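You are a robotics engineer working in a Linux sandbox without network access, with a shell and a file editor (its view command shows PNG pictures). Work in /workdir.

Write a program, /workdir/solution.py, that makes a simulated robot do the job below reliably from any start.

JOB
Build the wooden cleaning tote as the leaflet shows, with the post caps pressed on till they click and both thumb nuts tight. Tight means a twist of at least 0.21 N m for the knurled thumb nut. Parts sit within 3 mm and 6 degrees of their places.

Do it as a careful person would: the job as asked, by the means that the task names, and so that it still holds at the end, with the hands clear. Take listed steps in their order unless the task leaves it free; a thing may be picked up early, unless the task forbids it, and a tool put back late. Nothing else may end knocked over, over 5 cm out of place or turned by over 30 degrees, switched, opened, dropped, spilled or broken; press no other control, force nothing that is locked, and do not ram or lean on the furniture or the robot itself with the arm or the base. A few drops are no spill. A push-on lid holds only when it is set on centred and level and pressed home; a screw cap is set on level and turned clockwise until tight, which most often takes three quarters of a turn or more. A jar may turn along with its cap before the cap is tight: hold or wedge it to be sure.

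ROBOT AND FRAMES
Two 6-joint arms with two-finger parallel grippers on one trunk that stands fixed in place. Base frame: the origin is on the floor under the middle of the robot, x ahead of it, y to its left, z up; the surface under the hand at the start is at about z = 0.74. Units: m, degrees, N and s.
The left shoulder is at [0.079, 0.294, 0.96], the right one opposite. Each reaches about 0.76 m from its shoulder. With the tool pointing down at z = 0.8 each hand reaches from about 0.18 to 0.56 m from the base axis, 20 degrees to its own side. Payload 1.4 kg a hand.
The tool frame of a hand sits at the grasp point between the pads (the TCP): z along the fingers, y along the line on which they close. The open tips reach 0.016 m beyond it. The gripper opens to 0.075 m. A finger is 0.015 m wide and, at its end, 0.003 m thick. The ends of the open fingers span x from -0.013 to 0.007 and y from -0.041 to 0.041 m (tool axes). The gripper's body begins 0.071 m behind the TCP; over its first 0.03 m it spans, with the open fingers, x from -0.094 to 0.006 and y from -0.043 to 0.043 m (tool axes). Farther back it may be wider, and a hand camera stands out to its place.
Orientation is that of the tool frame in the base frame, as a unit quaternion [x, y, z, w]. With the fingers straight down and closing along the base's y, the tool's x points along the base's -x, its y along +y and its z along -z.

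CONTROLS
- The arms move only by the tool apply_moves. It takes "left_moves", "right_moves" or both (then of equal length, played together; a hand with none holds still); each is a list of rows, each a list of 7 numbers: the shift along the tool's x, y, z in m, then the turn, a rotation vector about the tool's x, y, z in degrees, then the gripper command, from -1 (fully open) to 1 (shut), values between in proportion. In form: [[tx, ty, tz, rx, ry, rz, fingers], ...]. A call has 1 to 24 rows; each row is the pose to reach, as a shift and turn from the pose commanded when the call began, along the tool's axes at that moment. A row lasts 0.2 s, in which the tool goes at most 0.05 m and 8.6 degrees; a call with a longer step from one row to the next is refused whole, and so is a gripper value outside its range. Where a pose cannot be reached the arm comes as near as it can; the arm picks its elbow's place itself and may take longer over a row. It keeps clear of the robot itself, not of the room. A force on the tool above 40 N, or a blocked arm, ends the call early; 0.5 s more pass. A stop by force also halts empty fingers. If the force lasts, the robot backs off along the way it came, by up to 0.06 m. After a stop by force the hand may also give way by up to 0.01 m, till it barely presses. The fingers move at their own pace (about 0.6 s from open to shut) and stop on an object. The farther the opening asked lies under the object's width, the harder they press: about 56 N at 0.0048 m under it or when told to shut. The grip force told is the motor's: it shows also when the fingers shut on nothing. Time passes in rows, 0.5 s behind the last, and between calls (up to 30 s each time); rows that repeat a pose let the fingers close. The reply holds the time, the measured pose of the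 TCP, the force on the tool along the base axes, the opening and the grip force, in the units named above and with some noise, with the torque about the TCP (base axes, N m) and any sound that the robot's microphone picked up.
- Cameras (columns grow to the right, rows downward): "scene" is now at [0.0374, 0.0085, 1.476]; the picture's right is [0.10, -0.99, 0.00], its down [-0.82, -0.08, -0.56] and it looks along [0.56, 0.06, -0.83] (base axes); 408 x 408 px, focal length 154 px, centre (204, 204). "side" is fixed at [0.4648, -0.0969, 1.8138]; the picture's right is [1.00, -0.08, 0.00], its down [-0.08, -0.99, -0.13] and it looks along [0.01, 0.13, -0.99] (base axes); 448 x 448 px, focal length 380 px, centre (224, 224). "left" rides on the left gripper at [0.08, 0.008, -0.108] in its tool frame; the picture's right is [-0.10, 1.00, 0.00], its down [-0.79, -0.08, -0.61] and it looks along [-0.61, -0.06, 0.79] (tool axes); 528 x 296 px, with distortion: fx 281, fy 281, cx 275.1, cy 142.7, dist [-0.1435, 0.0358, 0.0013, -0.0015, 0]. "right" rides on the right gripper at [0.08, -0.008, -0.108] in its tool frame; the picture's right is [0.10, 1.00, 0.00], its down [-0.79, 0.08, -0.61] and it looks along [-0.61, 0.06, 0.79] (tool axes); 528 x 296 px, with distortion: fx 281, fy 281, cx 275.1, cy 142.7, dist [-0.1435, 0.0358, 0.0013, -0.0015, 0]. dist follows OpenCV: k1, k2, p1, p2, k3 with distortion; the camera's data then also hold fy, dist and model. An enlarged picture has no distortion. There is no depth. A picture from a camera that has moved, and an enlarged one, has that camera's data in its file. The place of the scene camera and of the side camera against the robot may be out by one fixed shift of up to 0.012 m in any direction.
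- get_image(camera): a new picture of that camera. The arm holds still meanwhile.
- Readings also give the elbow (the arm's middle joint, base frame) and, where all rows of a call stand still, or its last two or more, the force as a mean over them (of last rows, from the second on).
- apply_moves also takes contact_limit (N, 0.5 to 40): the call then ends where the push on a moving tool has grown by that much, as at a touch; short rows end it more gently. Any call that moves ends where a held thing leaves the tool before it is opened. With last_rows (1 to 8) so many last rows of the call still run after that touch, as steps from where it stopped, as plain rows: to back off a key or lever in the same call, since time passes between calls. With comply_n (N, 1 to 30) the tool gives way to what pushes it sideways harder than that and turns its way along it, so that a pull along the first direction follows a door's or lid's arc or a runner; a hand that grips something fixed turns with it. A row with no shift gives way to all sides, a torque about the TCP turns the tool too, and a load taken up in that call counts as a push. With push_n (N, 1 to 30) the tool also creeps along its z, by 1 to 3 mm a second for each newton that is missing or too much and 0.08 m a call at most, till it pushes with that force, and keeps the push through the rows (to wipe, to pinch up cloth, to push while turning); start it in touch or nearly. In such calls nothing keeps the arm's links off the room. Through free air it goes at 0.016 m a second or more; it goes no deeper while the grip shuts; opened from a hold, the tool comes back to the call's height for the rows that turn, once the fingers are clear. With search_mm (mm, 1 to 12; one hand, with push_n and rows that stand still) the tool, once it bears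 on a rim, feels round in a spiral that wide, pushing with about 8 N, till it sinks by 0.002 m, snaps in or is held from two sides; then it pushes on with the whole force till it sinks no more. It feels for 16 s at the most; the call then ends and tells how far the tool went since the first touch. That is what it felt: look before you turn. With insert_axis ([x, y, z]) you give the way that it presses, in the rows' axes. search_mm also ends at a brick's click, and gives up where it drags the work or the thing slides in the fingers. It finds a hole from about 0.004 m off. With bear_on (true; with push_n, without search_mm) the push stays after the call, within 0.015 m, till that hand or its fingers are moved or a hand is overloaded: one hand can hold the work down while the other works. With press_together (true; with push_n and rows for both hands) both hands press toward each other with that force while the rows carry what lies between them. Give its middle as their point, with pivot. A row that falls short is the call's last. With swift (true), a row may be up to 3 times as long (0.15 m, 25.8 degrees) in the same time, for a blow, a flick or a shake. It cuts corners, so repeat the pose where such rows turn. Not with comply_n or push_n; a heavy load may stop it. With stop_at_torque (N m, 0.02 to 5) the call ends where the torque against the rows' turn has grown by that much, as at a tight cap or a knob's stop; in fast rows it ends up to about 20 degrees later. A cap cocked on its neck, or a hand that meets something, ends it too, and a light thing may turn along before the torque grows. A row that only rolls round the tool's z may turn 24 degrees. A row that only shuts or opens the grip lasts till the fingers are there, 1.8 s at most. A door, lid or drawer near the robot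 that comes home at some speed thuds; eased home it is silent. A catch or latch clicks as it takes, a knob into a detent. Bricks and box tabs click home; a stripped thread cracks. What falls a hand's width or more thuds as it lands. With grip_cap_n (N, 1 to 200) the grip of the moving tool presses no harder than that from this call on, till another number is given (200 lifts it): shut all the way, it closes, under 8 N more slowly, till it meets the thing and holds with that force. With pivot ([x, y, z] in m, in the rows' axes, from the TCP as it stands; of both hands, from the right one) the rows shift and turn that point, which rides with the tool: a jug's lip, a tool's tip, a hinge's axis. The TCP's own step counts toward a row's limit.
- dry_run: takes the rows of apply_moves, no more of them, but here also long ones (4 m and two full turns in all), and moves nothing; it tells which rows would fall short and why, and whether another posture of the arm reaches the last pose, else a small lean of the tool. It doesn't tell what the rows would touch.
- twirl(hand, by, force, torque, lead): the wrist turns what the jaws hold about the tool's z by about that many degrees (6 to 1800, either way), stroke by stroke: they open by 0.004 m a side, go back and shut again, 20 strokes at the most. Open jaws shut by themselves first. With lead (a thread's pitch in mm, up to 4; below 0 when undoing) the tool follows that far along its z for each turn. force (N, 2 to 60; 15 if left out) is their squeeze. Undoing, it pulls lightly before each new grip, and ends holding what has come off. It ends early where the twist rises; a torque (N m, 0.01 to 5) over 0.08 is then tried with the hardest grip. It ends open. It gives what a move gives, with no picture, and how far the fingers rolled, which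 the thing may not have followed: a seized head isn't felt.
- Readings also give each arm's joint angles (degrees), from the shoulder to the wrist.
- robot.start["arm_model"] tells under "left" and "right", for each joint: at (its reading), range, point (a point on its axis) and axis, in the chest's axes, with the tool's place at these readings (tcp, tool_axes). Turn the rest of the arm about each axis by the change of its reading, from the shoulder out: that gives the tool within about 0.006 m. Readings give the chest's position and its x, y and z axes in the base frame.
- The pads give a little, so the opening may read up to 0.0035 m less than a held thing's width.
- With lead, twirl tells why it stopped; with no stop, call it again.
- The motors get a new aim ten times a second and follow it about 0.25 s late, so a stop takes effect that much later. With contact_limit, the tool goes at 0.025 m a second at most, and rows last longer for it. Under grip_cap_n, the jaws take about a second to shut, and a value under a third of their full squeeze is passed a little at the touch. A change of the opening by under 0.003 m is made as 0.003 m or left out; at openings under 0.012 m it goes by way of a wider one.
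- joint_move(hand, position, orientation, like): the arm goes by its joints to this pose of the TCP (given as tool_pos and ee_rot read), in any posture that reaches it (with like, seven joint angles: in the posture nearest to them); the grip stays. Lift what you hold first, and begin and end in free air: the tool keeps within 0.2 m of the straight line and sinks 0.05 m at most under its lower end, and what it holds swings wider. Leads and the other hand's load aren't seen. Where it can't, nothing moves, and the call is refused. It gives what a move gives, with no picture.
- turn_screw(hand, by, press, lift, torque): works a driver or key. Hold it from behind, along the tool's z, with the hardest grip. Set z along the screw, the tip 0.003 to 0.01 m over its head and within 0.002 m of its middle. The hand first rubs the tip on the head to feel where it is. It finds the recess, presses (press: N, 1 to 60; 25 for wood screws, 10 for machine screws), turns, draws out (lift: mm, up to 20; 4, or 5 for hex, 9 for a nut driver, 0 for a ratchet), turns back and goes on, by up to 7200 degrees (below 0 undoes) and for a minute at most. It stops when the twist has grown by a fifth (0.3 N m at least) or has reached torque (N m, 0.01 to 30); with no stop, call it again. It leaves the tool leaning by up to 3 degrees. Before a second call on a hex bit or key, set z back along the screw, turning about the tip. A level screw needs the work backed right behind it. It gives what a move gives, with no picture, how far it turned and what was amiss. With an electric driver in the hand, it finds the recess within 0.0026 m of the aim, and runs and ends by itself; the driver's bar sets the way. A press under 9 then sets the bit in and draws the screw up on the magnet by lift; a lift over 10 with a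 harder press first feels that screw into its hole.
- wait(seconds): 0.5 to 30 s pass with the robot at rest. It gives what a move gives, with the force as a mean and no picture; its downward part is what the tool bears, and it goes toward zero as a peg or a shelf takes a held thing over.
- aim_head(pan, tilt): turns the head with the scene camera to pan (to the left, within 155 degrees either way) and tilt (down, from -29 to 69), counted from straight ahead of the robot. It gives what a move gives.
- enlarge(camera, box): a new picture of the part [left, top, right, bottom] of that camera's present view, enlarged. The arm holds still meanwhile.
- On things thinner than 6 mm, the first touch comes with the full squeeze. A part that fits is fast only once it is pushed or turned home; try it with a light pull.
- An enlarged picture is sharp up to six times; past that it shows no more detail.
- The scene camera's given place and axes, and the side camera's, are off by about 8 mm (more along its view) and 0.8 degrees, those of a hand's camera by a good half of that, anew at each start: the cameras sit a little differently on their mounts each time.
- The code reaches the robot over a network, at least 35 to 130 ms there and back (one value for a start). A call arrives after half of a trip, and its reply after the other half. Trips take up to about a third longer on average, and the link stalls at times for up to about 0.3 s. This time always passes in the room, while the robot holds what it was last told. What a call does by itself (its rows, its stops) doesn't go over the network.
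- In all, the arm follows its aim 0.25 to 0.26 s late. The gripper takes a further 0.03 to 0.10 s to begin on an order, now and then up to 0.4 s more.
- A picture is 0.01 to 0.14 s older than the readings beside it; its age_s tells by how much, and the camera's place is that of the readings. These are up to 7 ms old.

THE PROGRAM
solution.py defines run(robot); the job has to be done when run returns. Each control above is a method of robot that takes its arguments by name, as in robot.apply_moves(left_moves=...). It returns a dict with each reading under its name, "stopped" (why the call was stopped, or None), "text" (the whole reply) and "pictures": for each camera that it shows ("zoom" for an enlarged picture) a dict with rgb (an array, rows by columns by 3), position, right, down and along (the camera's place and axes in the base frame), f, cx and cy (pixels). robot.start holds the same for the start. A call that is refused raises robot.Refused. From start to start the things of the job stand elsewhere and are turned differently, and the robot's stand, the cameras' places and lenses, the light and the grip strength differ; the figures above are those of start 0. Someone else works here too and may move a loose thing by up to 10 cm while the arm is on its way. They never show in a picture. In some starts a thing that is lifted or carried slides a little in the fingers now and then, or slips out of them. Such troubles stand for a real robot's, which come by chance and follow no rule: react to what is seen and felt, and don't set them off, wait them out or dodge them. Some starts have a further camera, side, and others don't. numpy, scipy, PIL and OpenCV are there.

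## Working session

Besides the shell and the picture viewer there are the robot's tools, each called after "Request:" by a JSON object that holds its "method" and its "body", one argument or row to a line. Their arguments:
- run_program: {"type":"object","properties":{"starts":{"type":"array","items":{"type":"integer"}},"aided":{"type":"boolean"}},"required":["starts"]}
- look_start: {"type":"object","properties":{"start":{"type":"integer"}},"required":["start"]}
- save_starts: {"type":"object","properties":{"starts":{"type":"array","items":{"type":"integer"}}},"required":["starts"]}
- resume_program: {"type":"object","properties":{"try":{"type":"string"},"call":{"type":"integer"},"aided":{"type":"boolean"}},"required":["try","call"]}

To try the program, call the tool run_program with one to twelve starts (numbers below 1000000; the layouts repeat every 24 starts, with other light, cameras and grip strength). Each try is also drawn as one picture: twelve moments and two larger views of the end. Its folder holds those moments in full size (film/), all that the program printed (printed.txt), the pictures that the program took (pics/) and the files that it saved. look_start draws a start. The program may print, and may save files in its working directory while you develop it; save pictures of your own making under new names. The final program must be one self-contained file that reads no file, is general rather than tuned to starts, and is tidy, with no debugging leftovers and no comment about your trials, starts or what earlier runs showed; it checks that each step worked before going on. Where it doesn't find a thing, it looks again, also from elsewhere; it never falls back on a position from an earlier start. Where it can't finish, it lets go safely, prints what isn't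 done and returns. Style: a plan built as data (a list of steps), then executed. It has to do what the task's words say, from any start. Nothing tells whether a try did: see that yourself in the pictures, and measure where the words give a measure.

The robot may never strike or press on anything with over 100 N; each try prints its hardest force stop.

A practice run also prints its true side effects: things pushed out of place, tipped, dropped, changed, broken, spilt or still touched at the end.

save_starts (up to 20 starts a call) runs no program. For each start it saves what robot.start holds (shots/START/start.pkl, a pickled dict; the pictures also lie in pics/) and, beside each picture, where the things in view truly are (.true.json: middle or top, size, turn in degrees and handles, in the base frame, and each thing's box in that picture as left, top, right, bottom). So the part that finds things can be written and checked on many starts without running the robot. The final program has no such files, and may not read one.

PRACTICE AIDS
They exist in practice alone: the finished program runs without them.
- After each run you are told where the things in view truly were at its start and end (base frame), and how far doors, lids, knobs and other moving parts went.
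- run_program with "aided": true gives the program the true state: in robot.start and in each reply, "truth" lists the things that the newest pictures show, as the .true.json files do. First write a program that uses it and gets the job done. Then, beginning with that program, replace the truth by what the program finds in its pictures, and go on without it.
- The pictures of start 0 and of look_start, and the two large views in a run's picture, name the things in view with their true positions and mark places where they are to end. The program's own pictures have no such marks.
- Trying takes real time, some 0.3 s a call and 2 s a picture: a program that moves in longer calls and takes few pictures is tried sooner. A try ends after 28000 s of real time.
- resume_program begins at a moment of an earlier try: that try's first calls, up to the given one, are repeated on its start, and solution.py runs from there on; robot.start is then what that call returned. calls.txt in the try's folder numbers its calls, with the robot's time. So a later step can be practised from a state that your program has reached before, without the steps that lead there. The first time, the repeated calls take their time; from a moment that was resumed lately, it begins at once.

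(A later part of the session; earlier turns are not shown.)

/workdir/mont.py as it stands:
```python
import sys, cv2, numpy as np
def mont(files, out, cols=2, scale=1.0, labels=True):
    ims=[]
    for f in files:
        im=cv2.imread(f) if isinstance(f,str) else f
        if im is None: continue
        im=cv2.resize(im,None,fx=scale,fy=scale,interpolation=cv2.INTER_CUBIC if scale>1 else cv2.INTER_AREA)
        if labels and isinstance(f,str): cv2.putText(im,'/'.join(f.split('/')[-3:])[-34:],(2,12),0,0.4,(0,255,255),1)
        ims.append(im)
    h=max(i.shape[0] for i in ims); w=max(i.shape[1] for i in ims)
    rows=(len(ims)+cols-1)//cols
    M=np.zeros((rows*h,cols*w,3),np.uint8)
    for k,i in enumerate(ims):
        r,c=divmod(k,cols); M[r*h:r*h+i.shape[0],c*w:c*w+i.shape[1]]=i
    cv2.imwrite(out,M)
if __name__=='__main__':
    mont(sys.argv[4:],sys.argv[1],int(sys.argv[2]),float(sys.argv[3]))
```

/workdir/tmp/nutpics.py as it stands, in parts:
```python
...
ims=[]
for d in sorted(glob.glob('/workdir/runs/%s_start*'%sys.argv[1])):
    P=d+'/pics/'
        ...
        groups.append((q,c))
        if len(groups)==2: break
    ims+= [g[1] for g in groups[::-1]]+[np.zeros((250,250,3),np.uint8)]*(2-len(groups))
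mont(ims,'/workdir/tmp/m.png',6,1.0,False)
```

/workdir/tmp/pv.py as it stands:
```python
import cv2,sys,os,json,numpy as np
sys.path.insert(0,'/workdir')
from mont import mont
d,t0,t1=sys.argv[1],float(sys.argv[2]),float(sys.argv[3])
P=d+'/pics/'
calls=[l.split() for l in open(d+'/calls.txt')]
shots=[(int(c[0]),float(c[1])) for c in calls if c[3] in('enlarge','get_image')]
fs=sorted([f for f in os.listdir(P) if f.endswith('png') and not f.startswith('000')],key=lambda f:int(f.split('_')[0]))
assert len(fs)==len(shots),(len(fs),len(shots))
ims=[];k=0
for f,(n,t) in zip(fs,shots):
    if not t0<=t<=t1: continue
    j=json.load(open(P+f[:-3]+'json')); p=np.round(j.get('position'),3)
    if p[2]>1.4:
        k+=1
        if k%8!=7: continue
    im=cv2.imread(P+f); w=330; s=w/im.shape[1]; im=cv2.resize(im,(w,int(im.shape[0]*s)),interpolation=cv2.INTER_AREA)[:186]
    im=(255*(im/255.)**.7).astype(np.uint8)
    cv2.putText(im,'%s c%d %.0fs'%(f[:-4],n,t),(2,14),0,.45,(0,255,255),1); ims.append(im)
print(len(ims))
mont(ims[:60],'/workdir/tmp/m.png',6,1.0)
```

View /workdir/tmp/ends040.png

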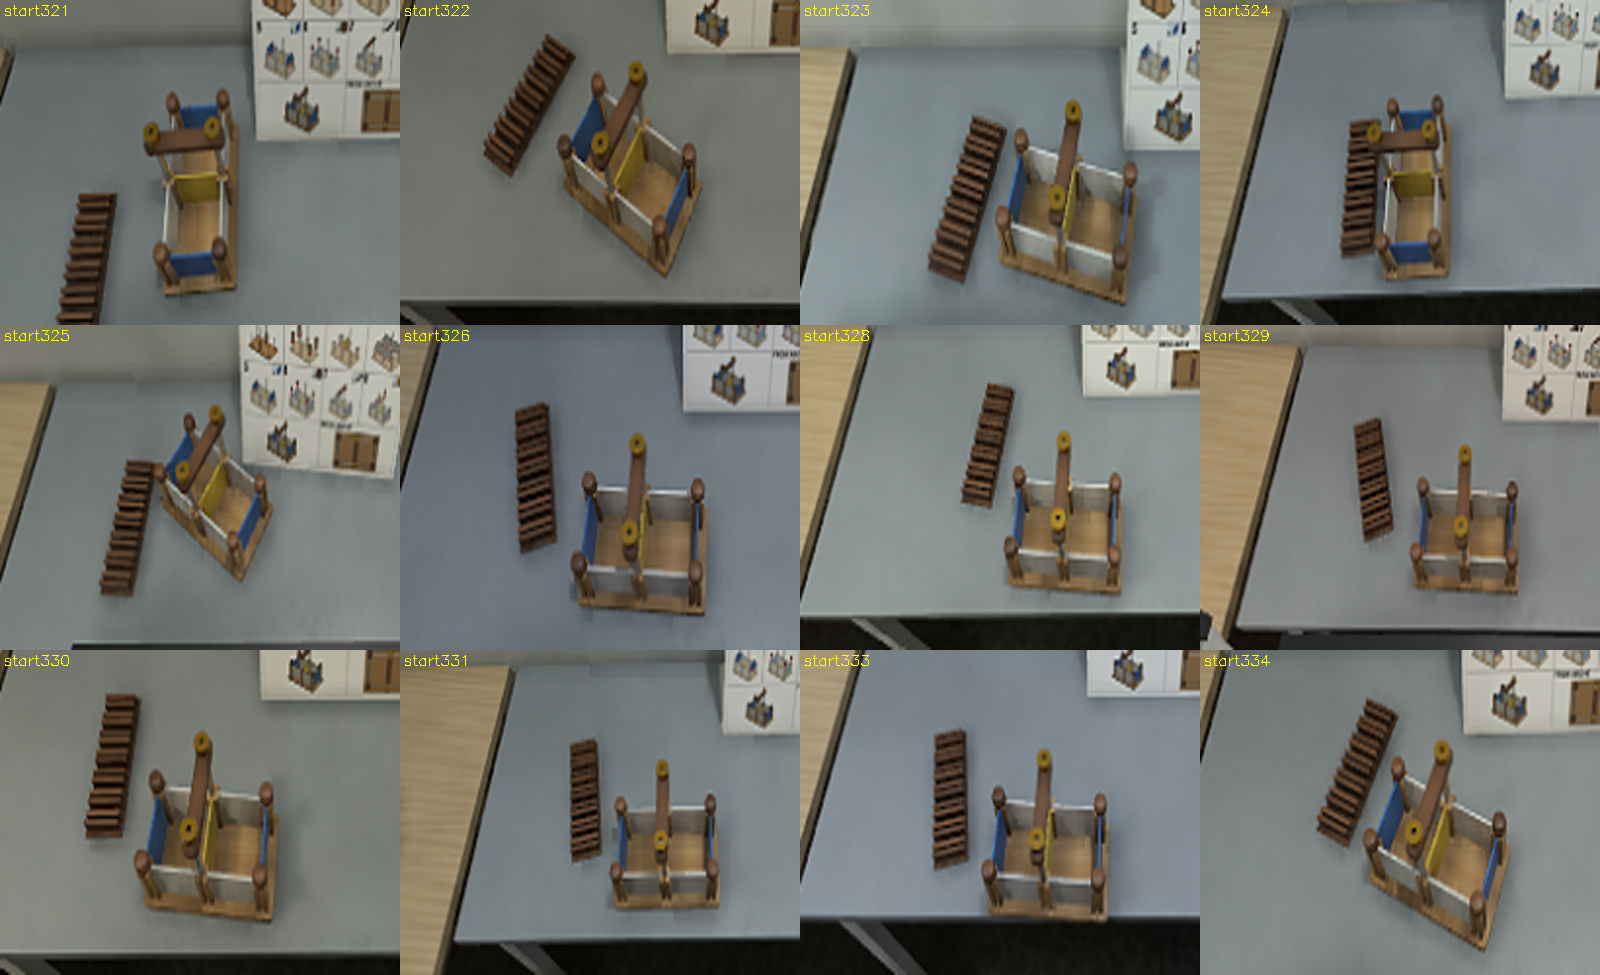

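View /workdir/tmp/nuts040.png

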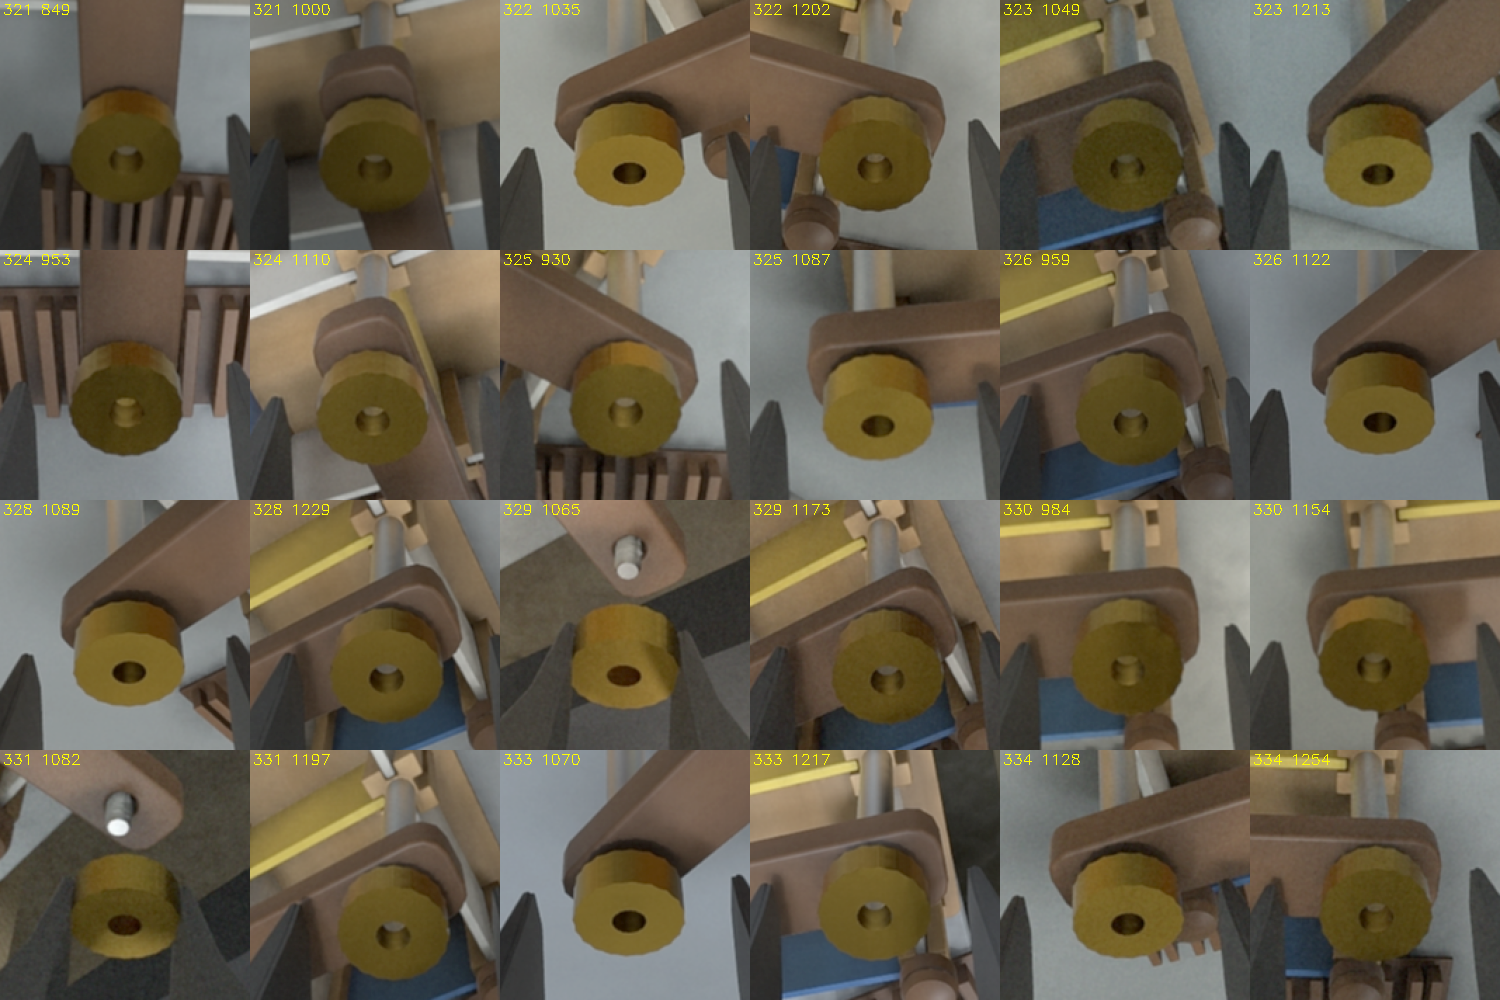

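```bash
cd /workdir && sed -e 's/if len(groups)==2: break/if len(groups)==3: break/' -e 's/(2-len(groups))/(3-len(groups))/' -e "s/for d in sorted(glob.glob('\/workdir\/runs\/%s_start\*'%sys.argv\[1\])):/for d in sys.argv[1:]:/" -e "s/m.png',6/m.png',3/" tmp/nutpics.py > tmp/nutpics3.py && python3 tmp/nutpics3.py runs/039_start313 runs/040_start329 runs/040_start331 && cp tmp/m.png tmp/n3.png; grep -n "holds the hand back" -B22 -A6 solution.py | head -90; grep -n "the base sticks" -B14 solution.py | head -50
```

```text
1320-                return True
1321-            if stop:
1322-                raise (Trouble if "left the tool" in stop else Blocked)("the arm was " + stop)
1323-            if short:
1324-                raise OutOfReach("the arm is at the end of its reach")
1325-        return False
1326-
1327-    def follow(self, commands, speed):
1328-        """Leads the command through some poses, at one speed in m/s or one for each, starting and ending gently."""
1329-        commands = [self.command, *commands]
1330-        legs = np.array([to_twist(inverse(A) @ B) for A, B in zip(commands, commands[1:])])
1331-        lengths = np.maximum(norm(legs[:, :3]), 0.25 * norm(legs[:, 3:])) + 1e-9
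1332-        marks = np.r_[0, np.cumsum(lengths / speed)]
1333-        count = int(np.ceil(marks[-1] / 0.2)) + 2 * (lengths.sum() > 0.02)
1334-        pace = np.minimum(np.minimum(np.arange(count) + 1, count - np.arange(count)), 3)
1335-        places = np.interp(np.cumsum(pace) / pace.sum() * marks[-1], marks, np.arange(len(marks)))
1336-        self.send([between(commands[k], commands[k + 1], t - k) for t in places for k in [min(int(t), len(legs) - 1)]])
1337-
1338-    def keep_up(self, most):
1339-        """Takes the push off and gives up if the hand trails its command by more than friction explains."""
1340-        if norm(self.command[:3, 3] - self.read()[:3, 3] - 3 * MM * UP) > most:
1341-            self.follow([self.read()], STEADY)
1342:            raise Trouble("something holds the hand back")
1343-
1344-    def swing(self, q):
1345-        """Goes round all that is known to a posture, the slower the less room there is."""
1346-        space = self.space(max(self.gap(), self.opening))
1347-        route = space.route(self.tool.true(self.tool.q), q)
1348-        postures = np.linspace(route[:-1], route[1:], 11, axis=1)[:, 1:].reshape(-1, 6)
```

View /workdir/tmp/n3.png

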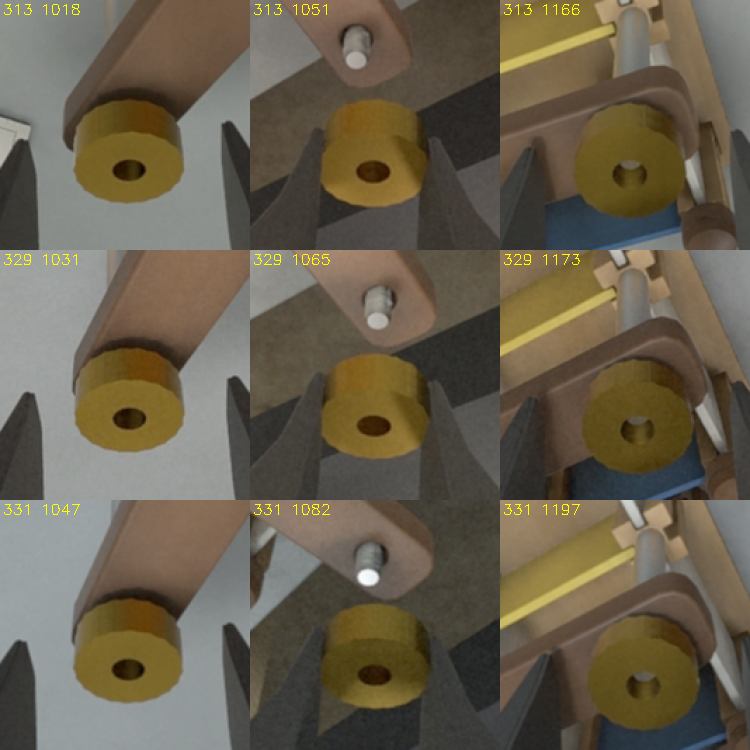

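View /workdir/runs/040_start334/film.png

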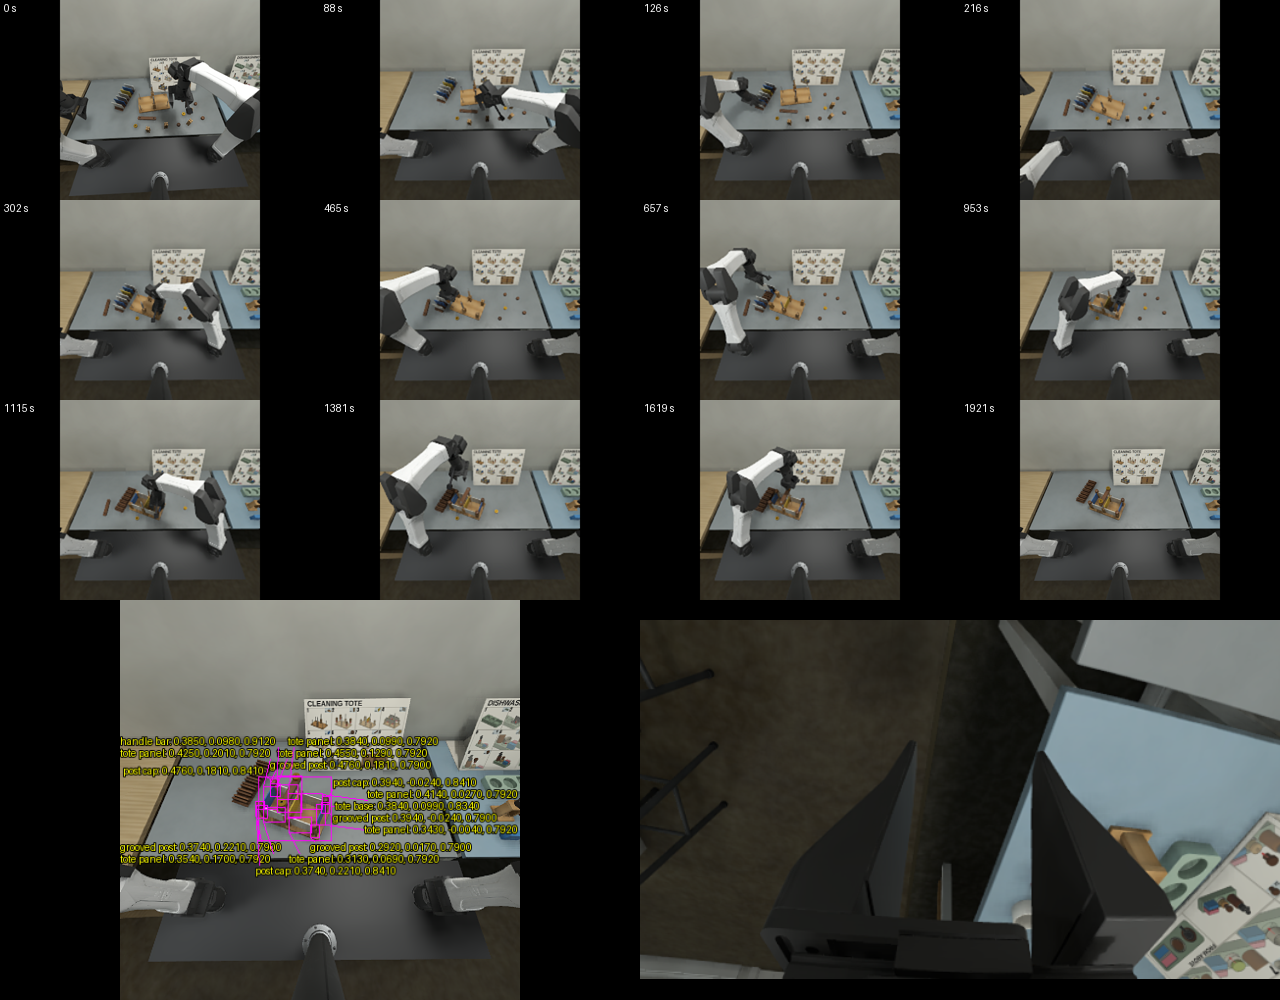

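```bash
cd /workdir && python3 tmp/pv.py runs/040_start334 490 680; cmp solution.py runs/040_start334/solution.py && cmp solution.py runs/039_start332/solution.py && echo same; grep -nE "open\(|imwrite|np\.save|np\.load|pickle|truth|import |TODO|debug|start [0-9]|trial" solution.py | head -30; grep -n "sticks" solution.py; cat runs/039_start*/printed.txt runs/040_start*/printed.txt | grep -v "bears\|is built" | sort | uniq -c; for d in runs/039_start* runs/040_start*; do n=$(grep -vc "bears\|is built" $d/printed.txt); [ $n -gt 0 ] && echo -n "${d##*start} "; done; echo; cat runs/039_start*/printed.txt runs/040_start*/printed.txt | grep -o "bears [0-9.]*" | sort | sed -n '1p;$p'
```

```text
23
same
8:import itertools
9:from collections import Counter, namedtuple
10:from contextlib import contextmanager, suppress
12:import cv2
13:import numpy as np
14:from scipy.linalg import block_diag
15:from scipy.optimize import linear_sum_assignment
16:from scipy.spatial import ConvexHull
17:from scipy.spatial.transform import Rotation
2064:                raise Trouble("the panel sticks in the rack")
2171:                    raise Trouble(f"the {fixture.kind} sticks")
2374:        """Lowers the part to a height under a light push: centred till it is in, wiggled wherever it sticks."""
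      1 press on the post cap 2: the cap is not as it was seen before
      3 press on the post cap 3: something has been moved
      2 press on the post cap 4: something has been moved
      1 press on the post cap 4: the cap stands otherwise than was thought
      1 put in the corner post 1: the post does not go in
      1 put in the corner post 1: the post stands otherwise than was thought
      1 put in the corner post 2: the post stands otherwise than was thought
      1 put in the corner post 3: something has been moved
      1 put in the corner post 3: the post is not as it was seen before
      1 put in the corner post 3: the post stands otherwise than was thought
      2 put in the white side panel 1: something holds the hand back
      1 put in the white side panel 2: the panel stands otherwise than was thought
      1 screw on the thumb nut 2: the nut does not go in
      1 screw on the thumb nut 2: the nut does not run down its stud
      1 set the base within reach: the bar is not as it was seen before
      2 set the base within reach: the bar stands otherwise than was thought
      1 set the base within reach: the base sticks
312 314 316 320 332 321 322 328 329 333 334 
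bears 0.43
bears 0.53
```

View /workdir/tmp/m.png

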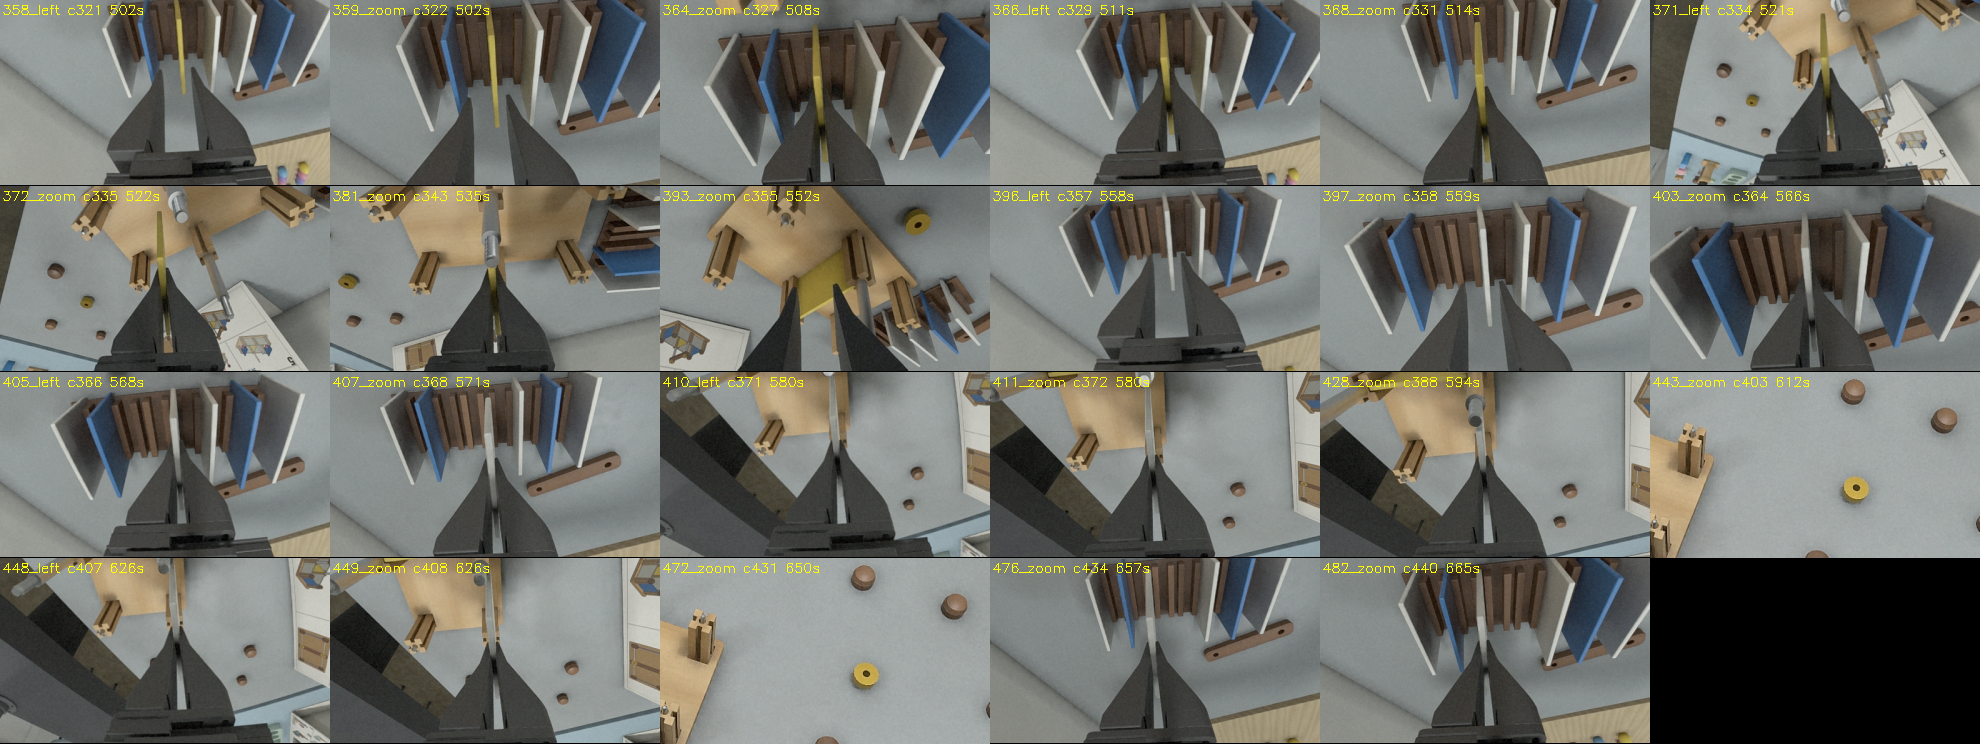

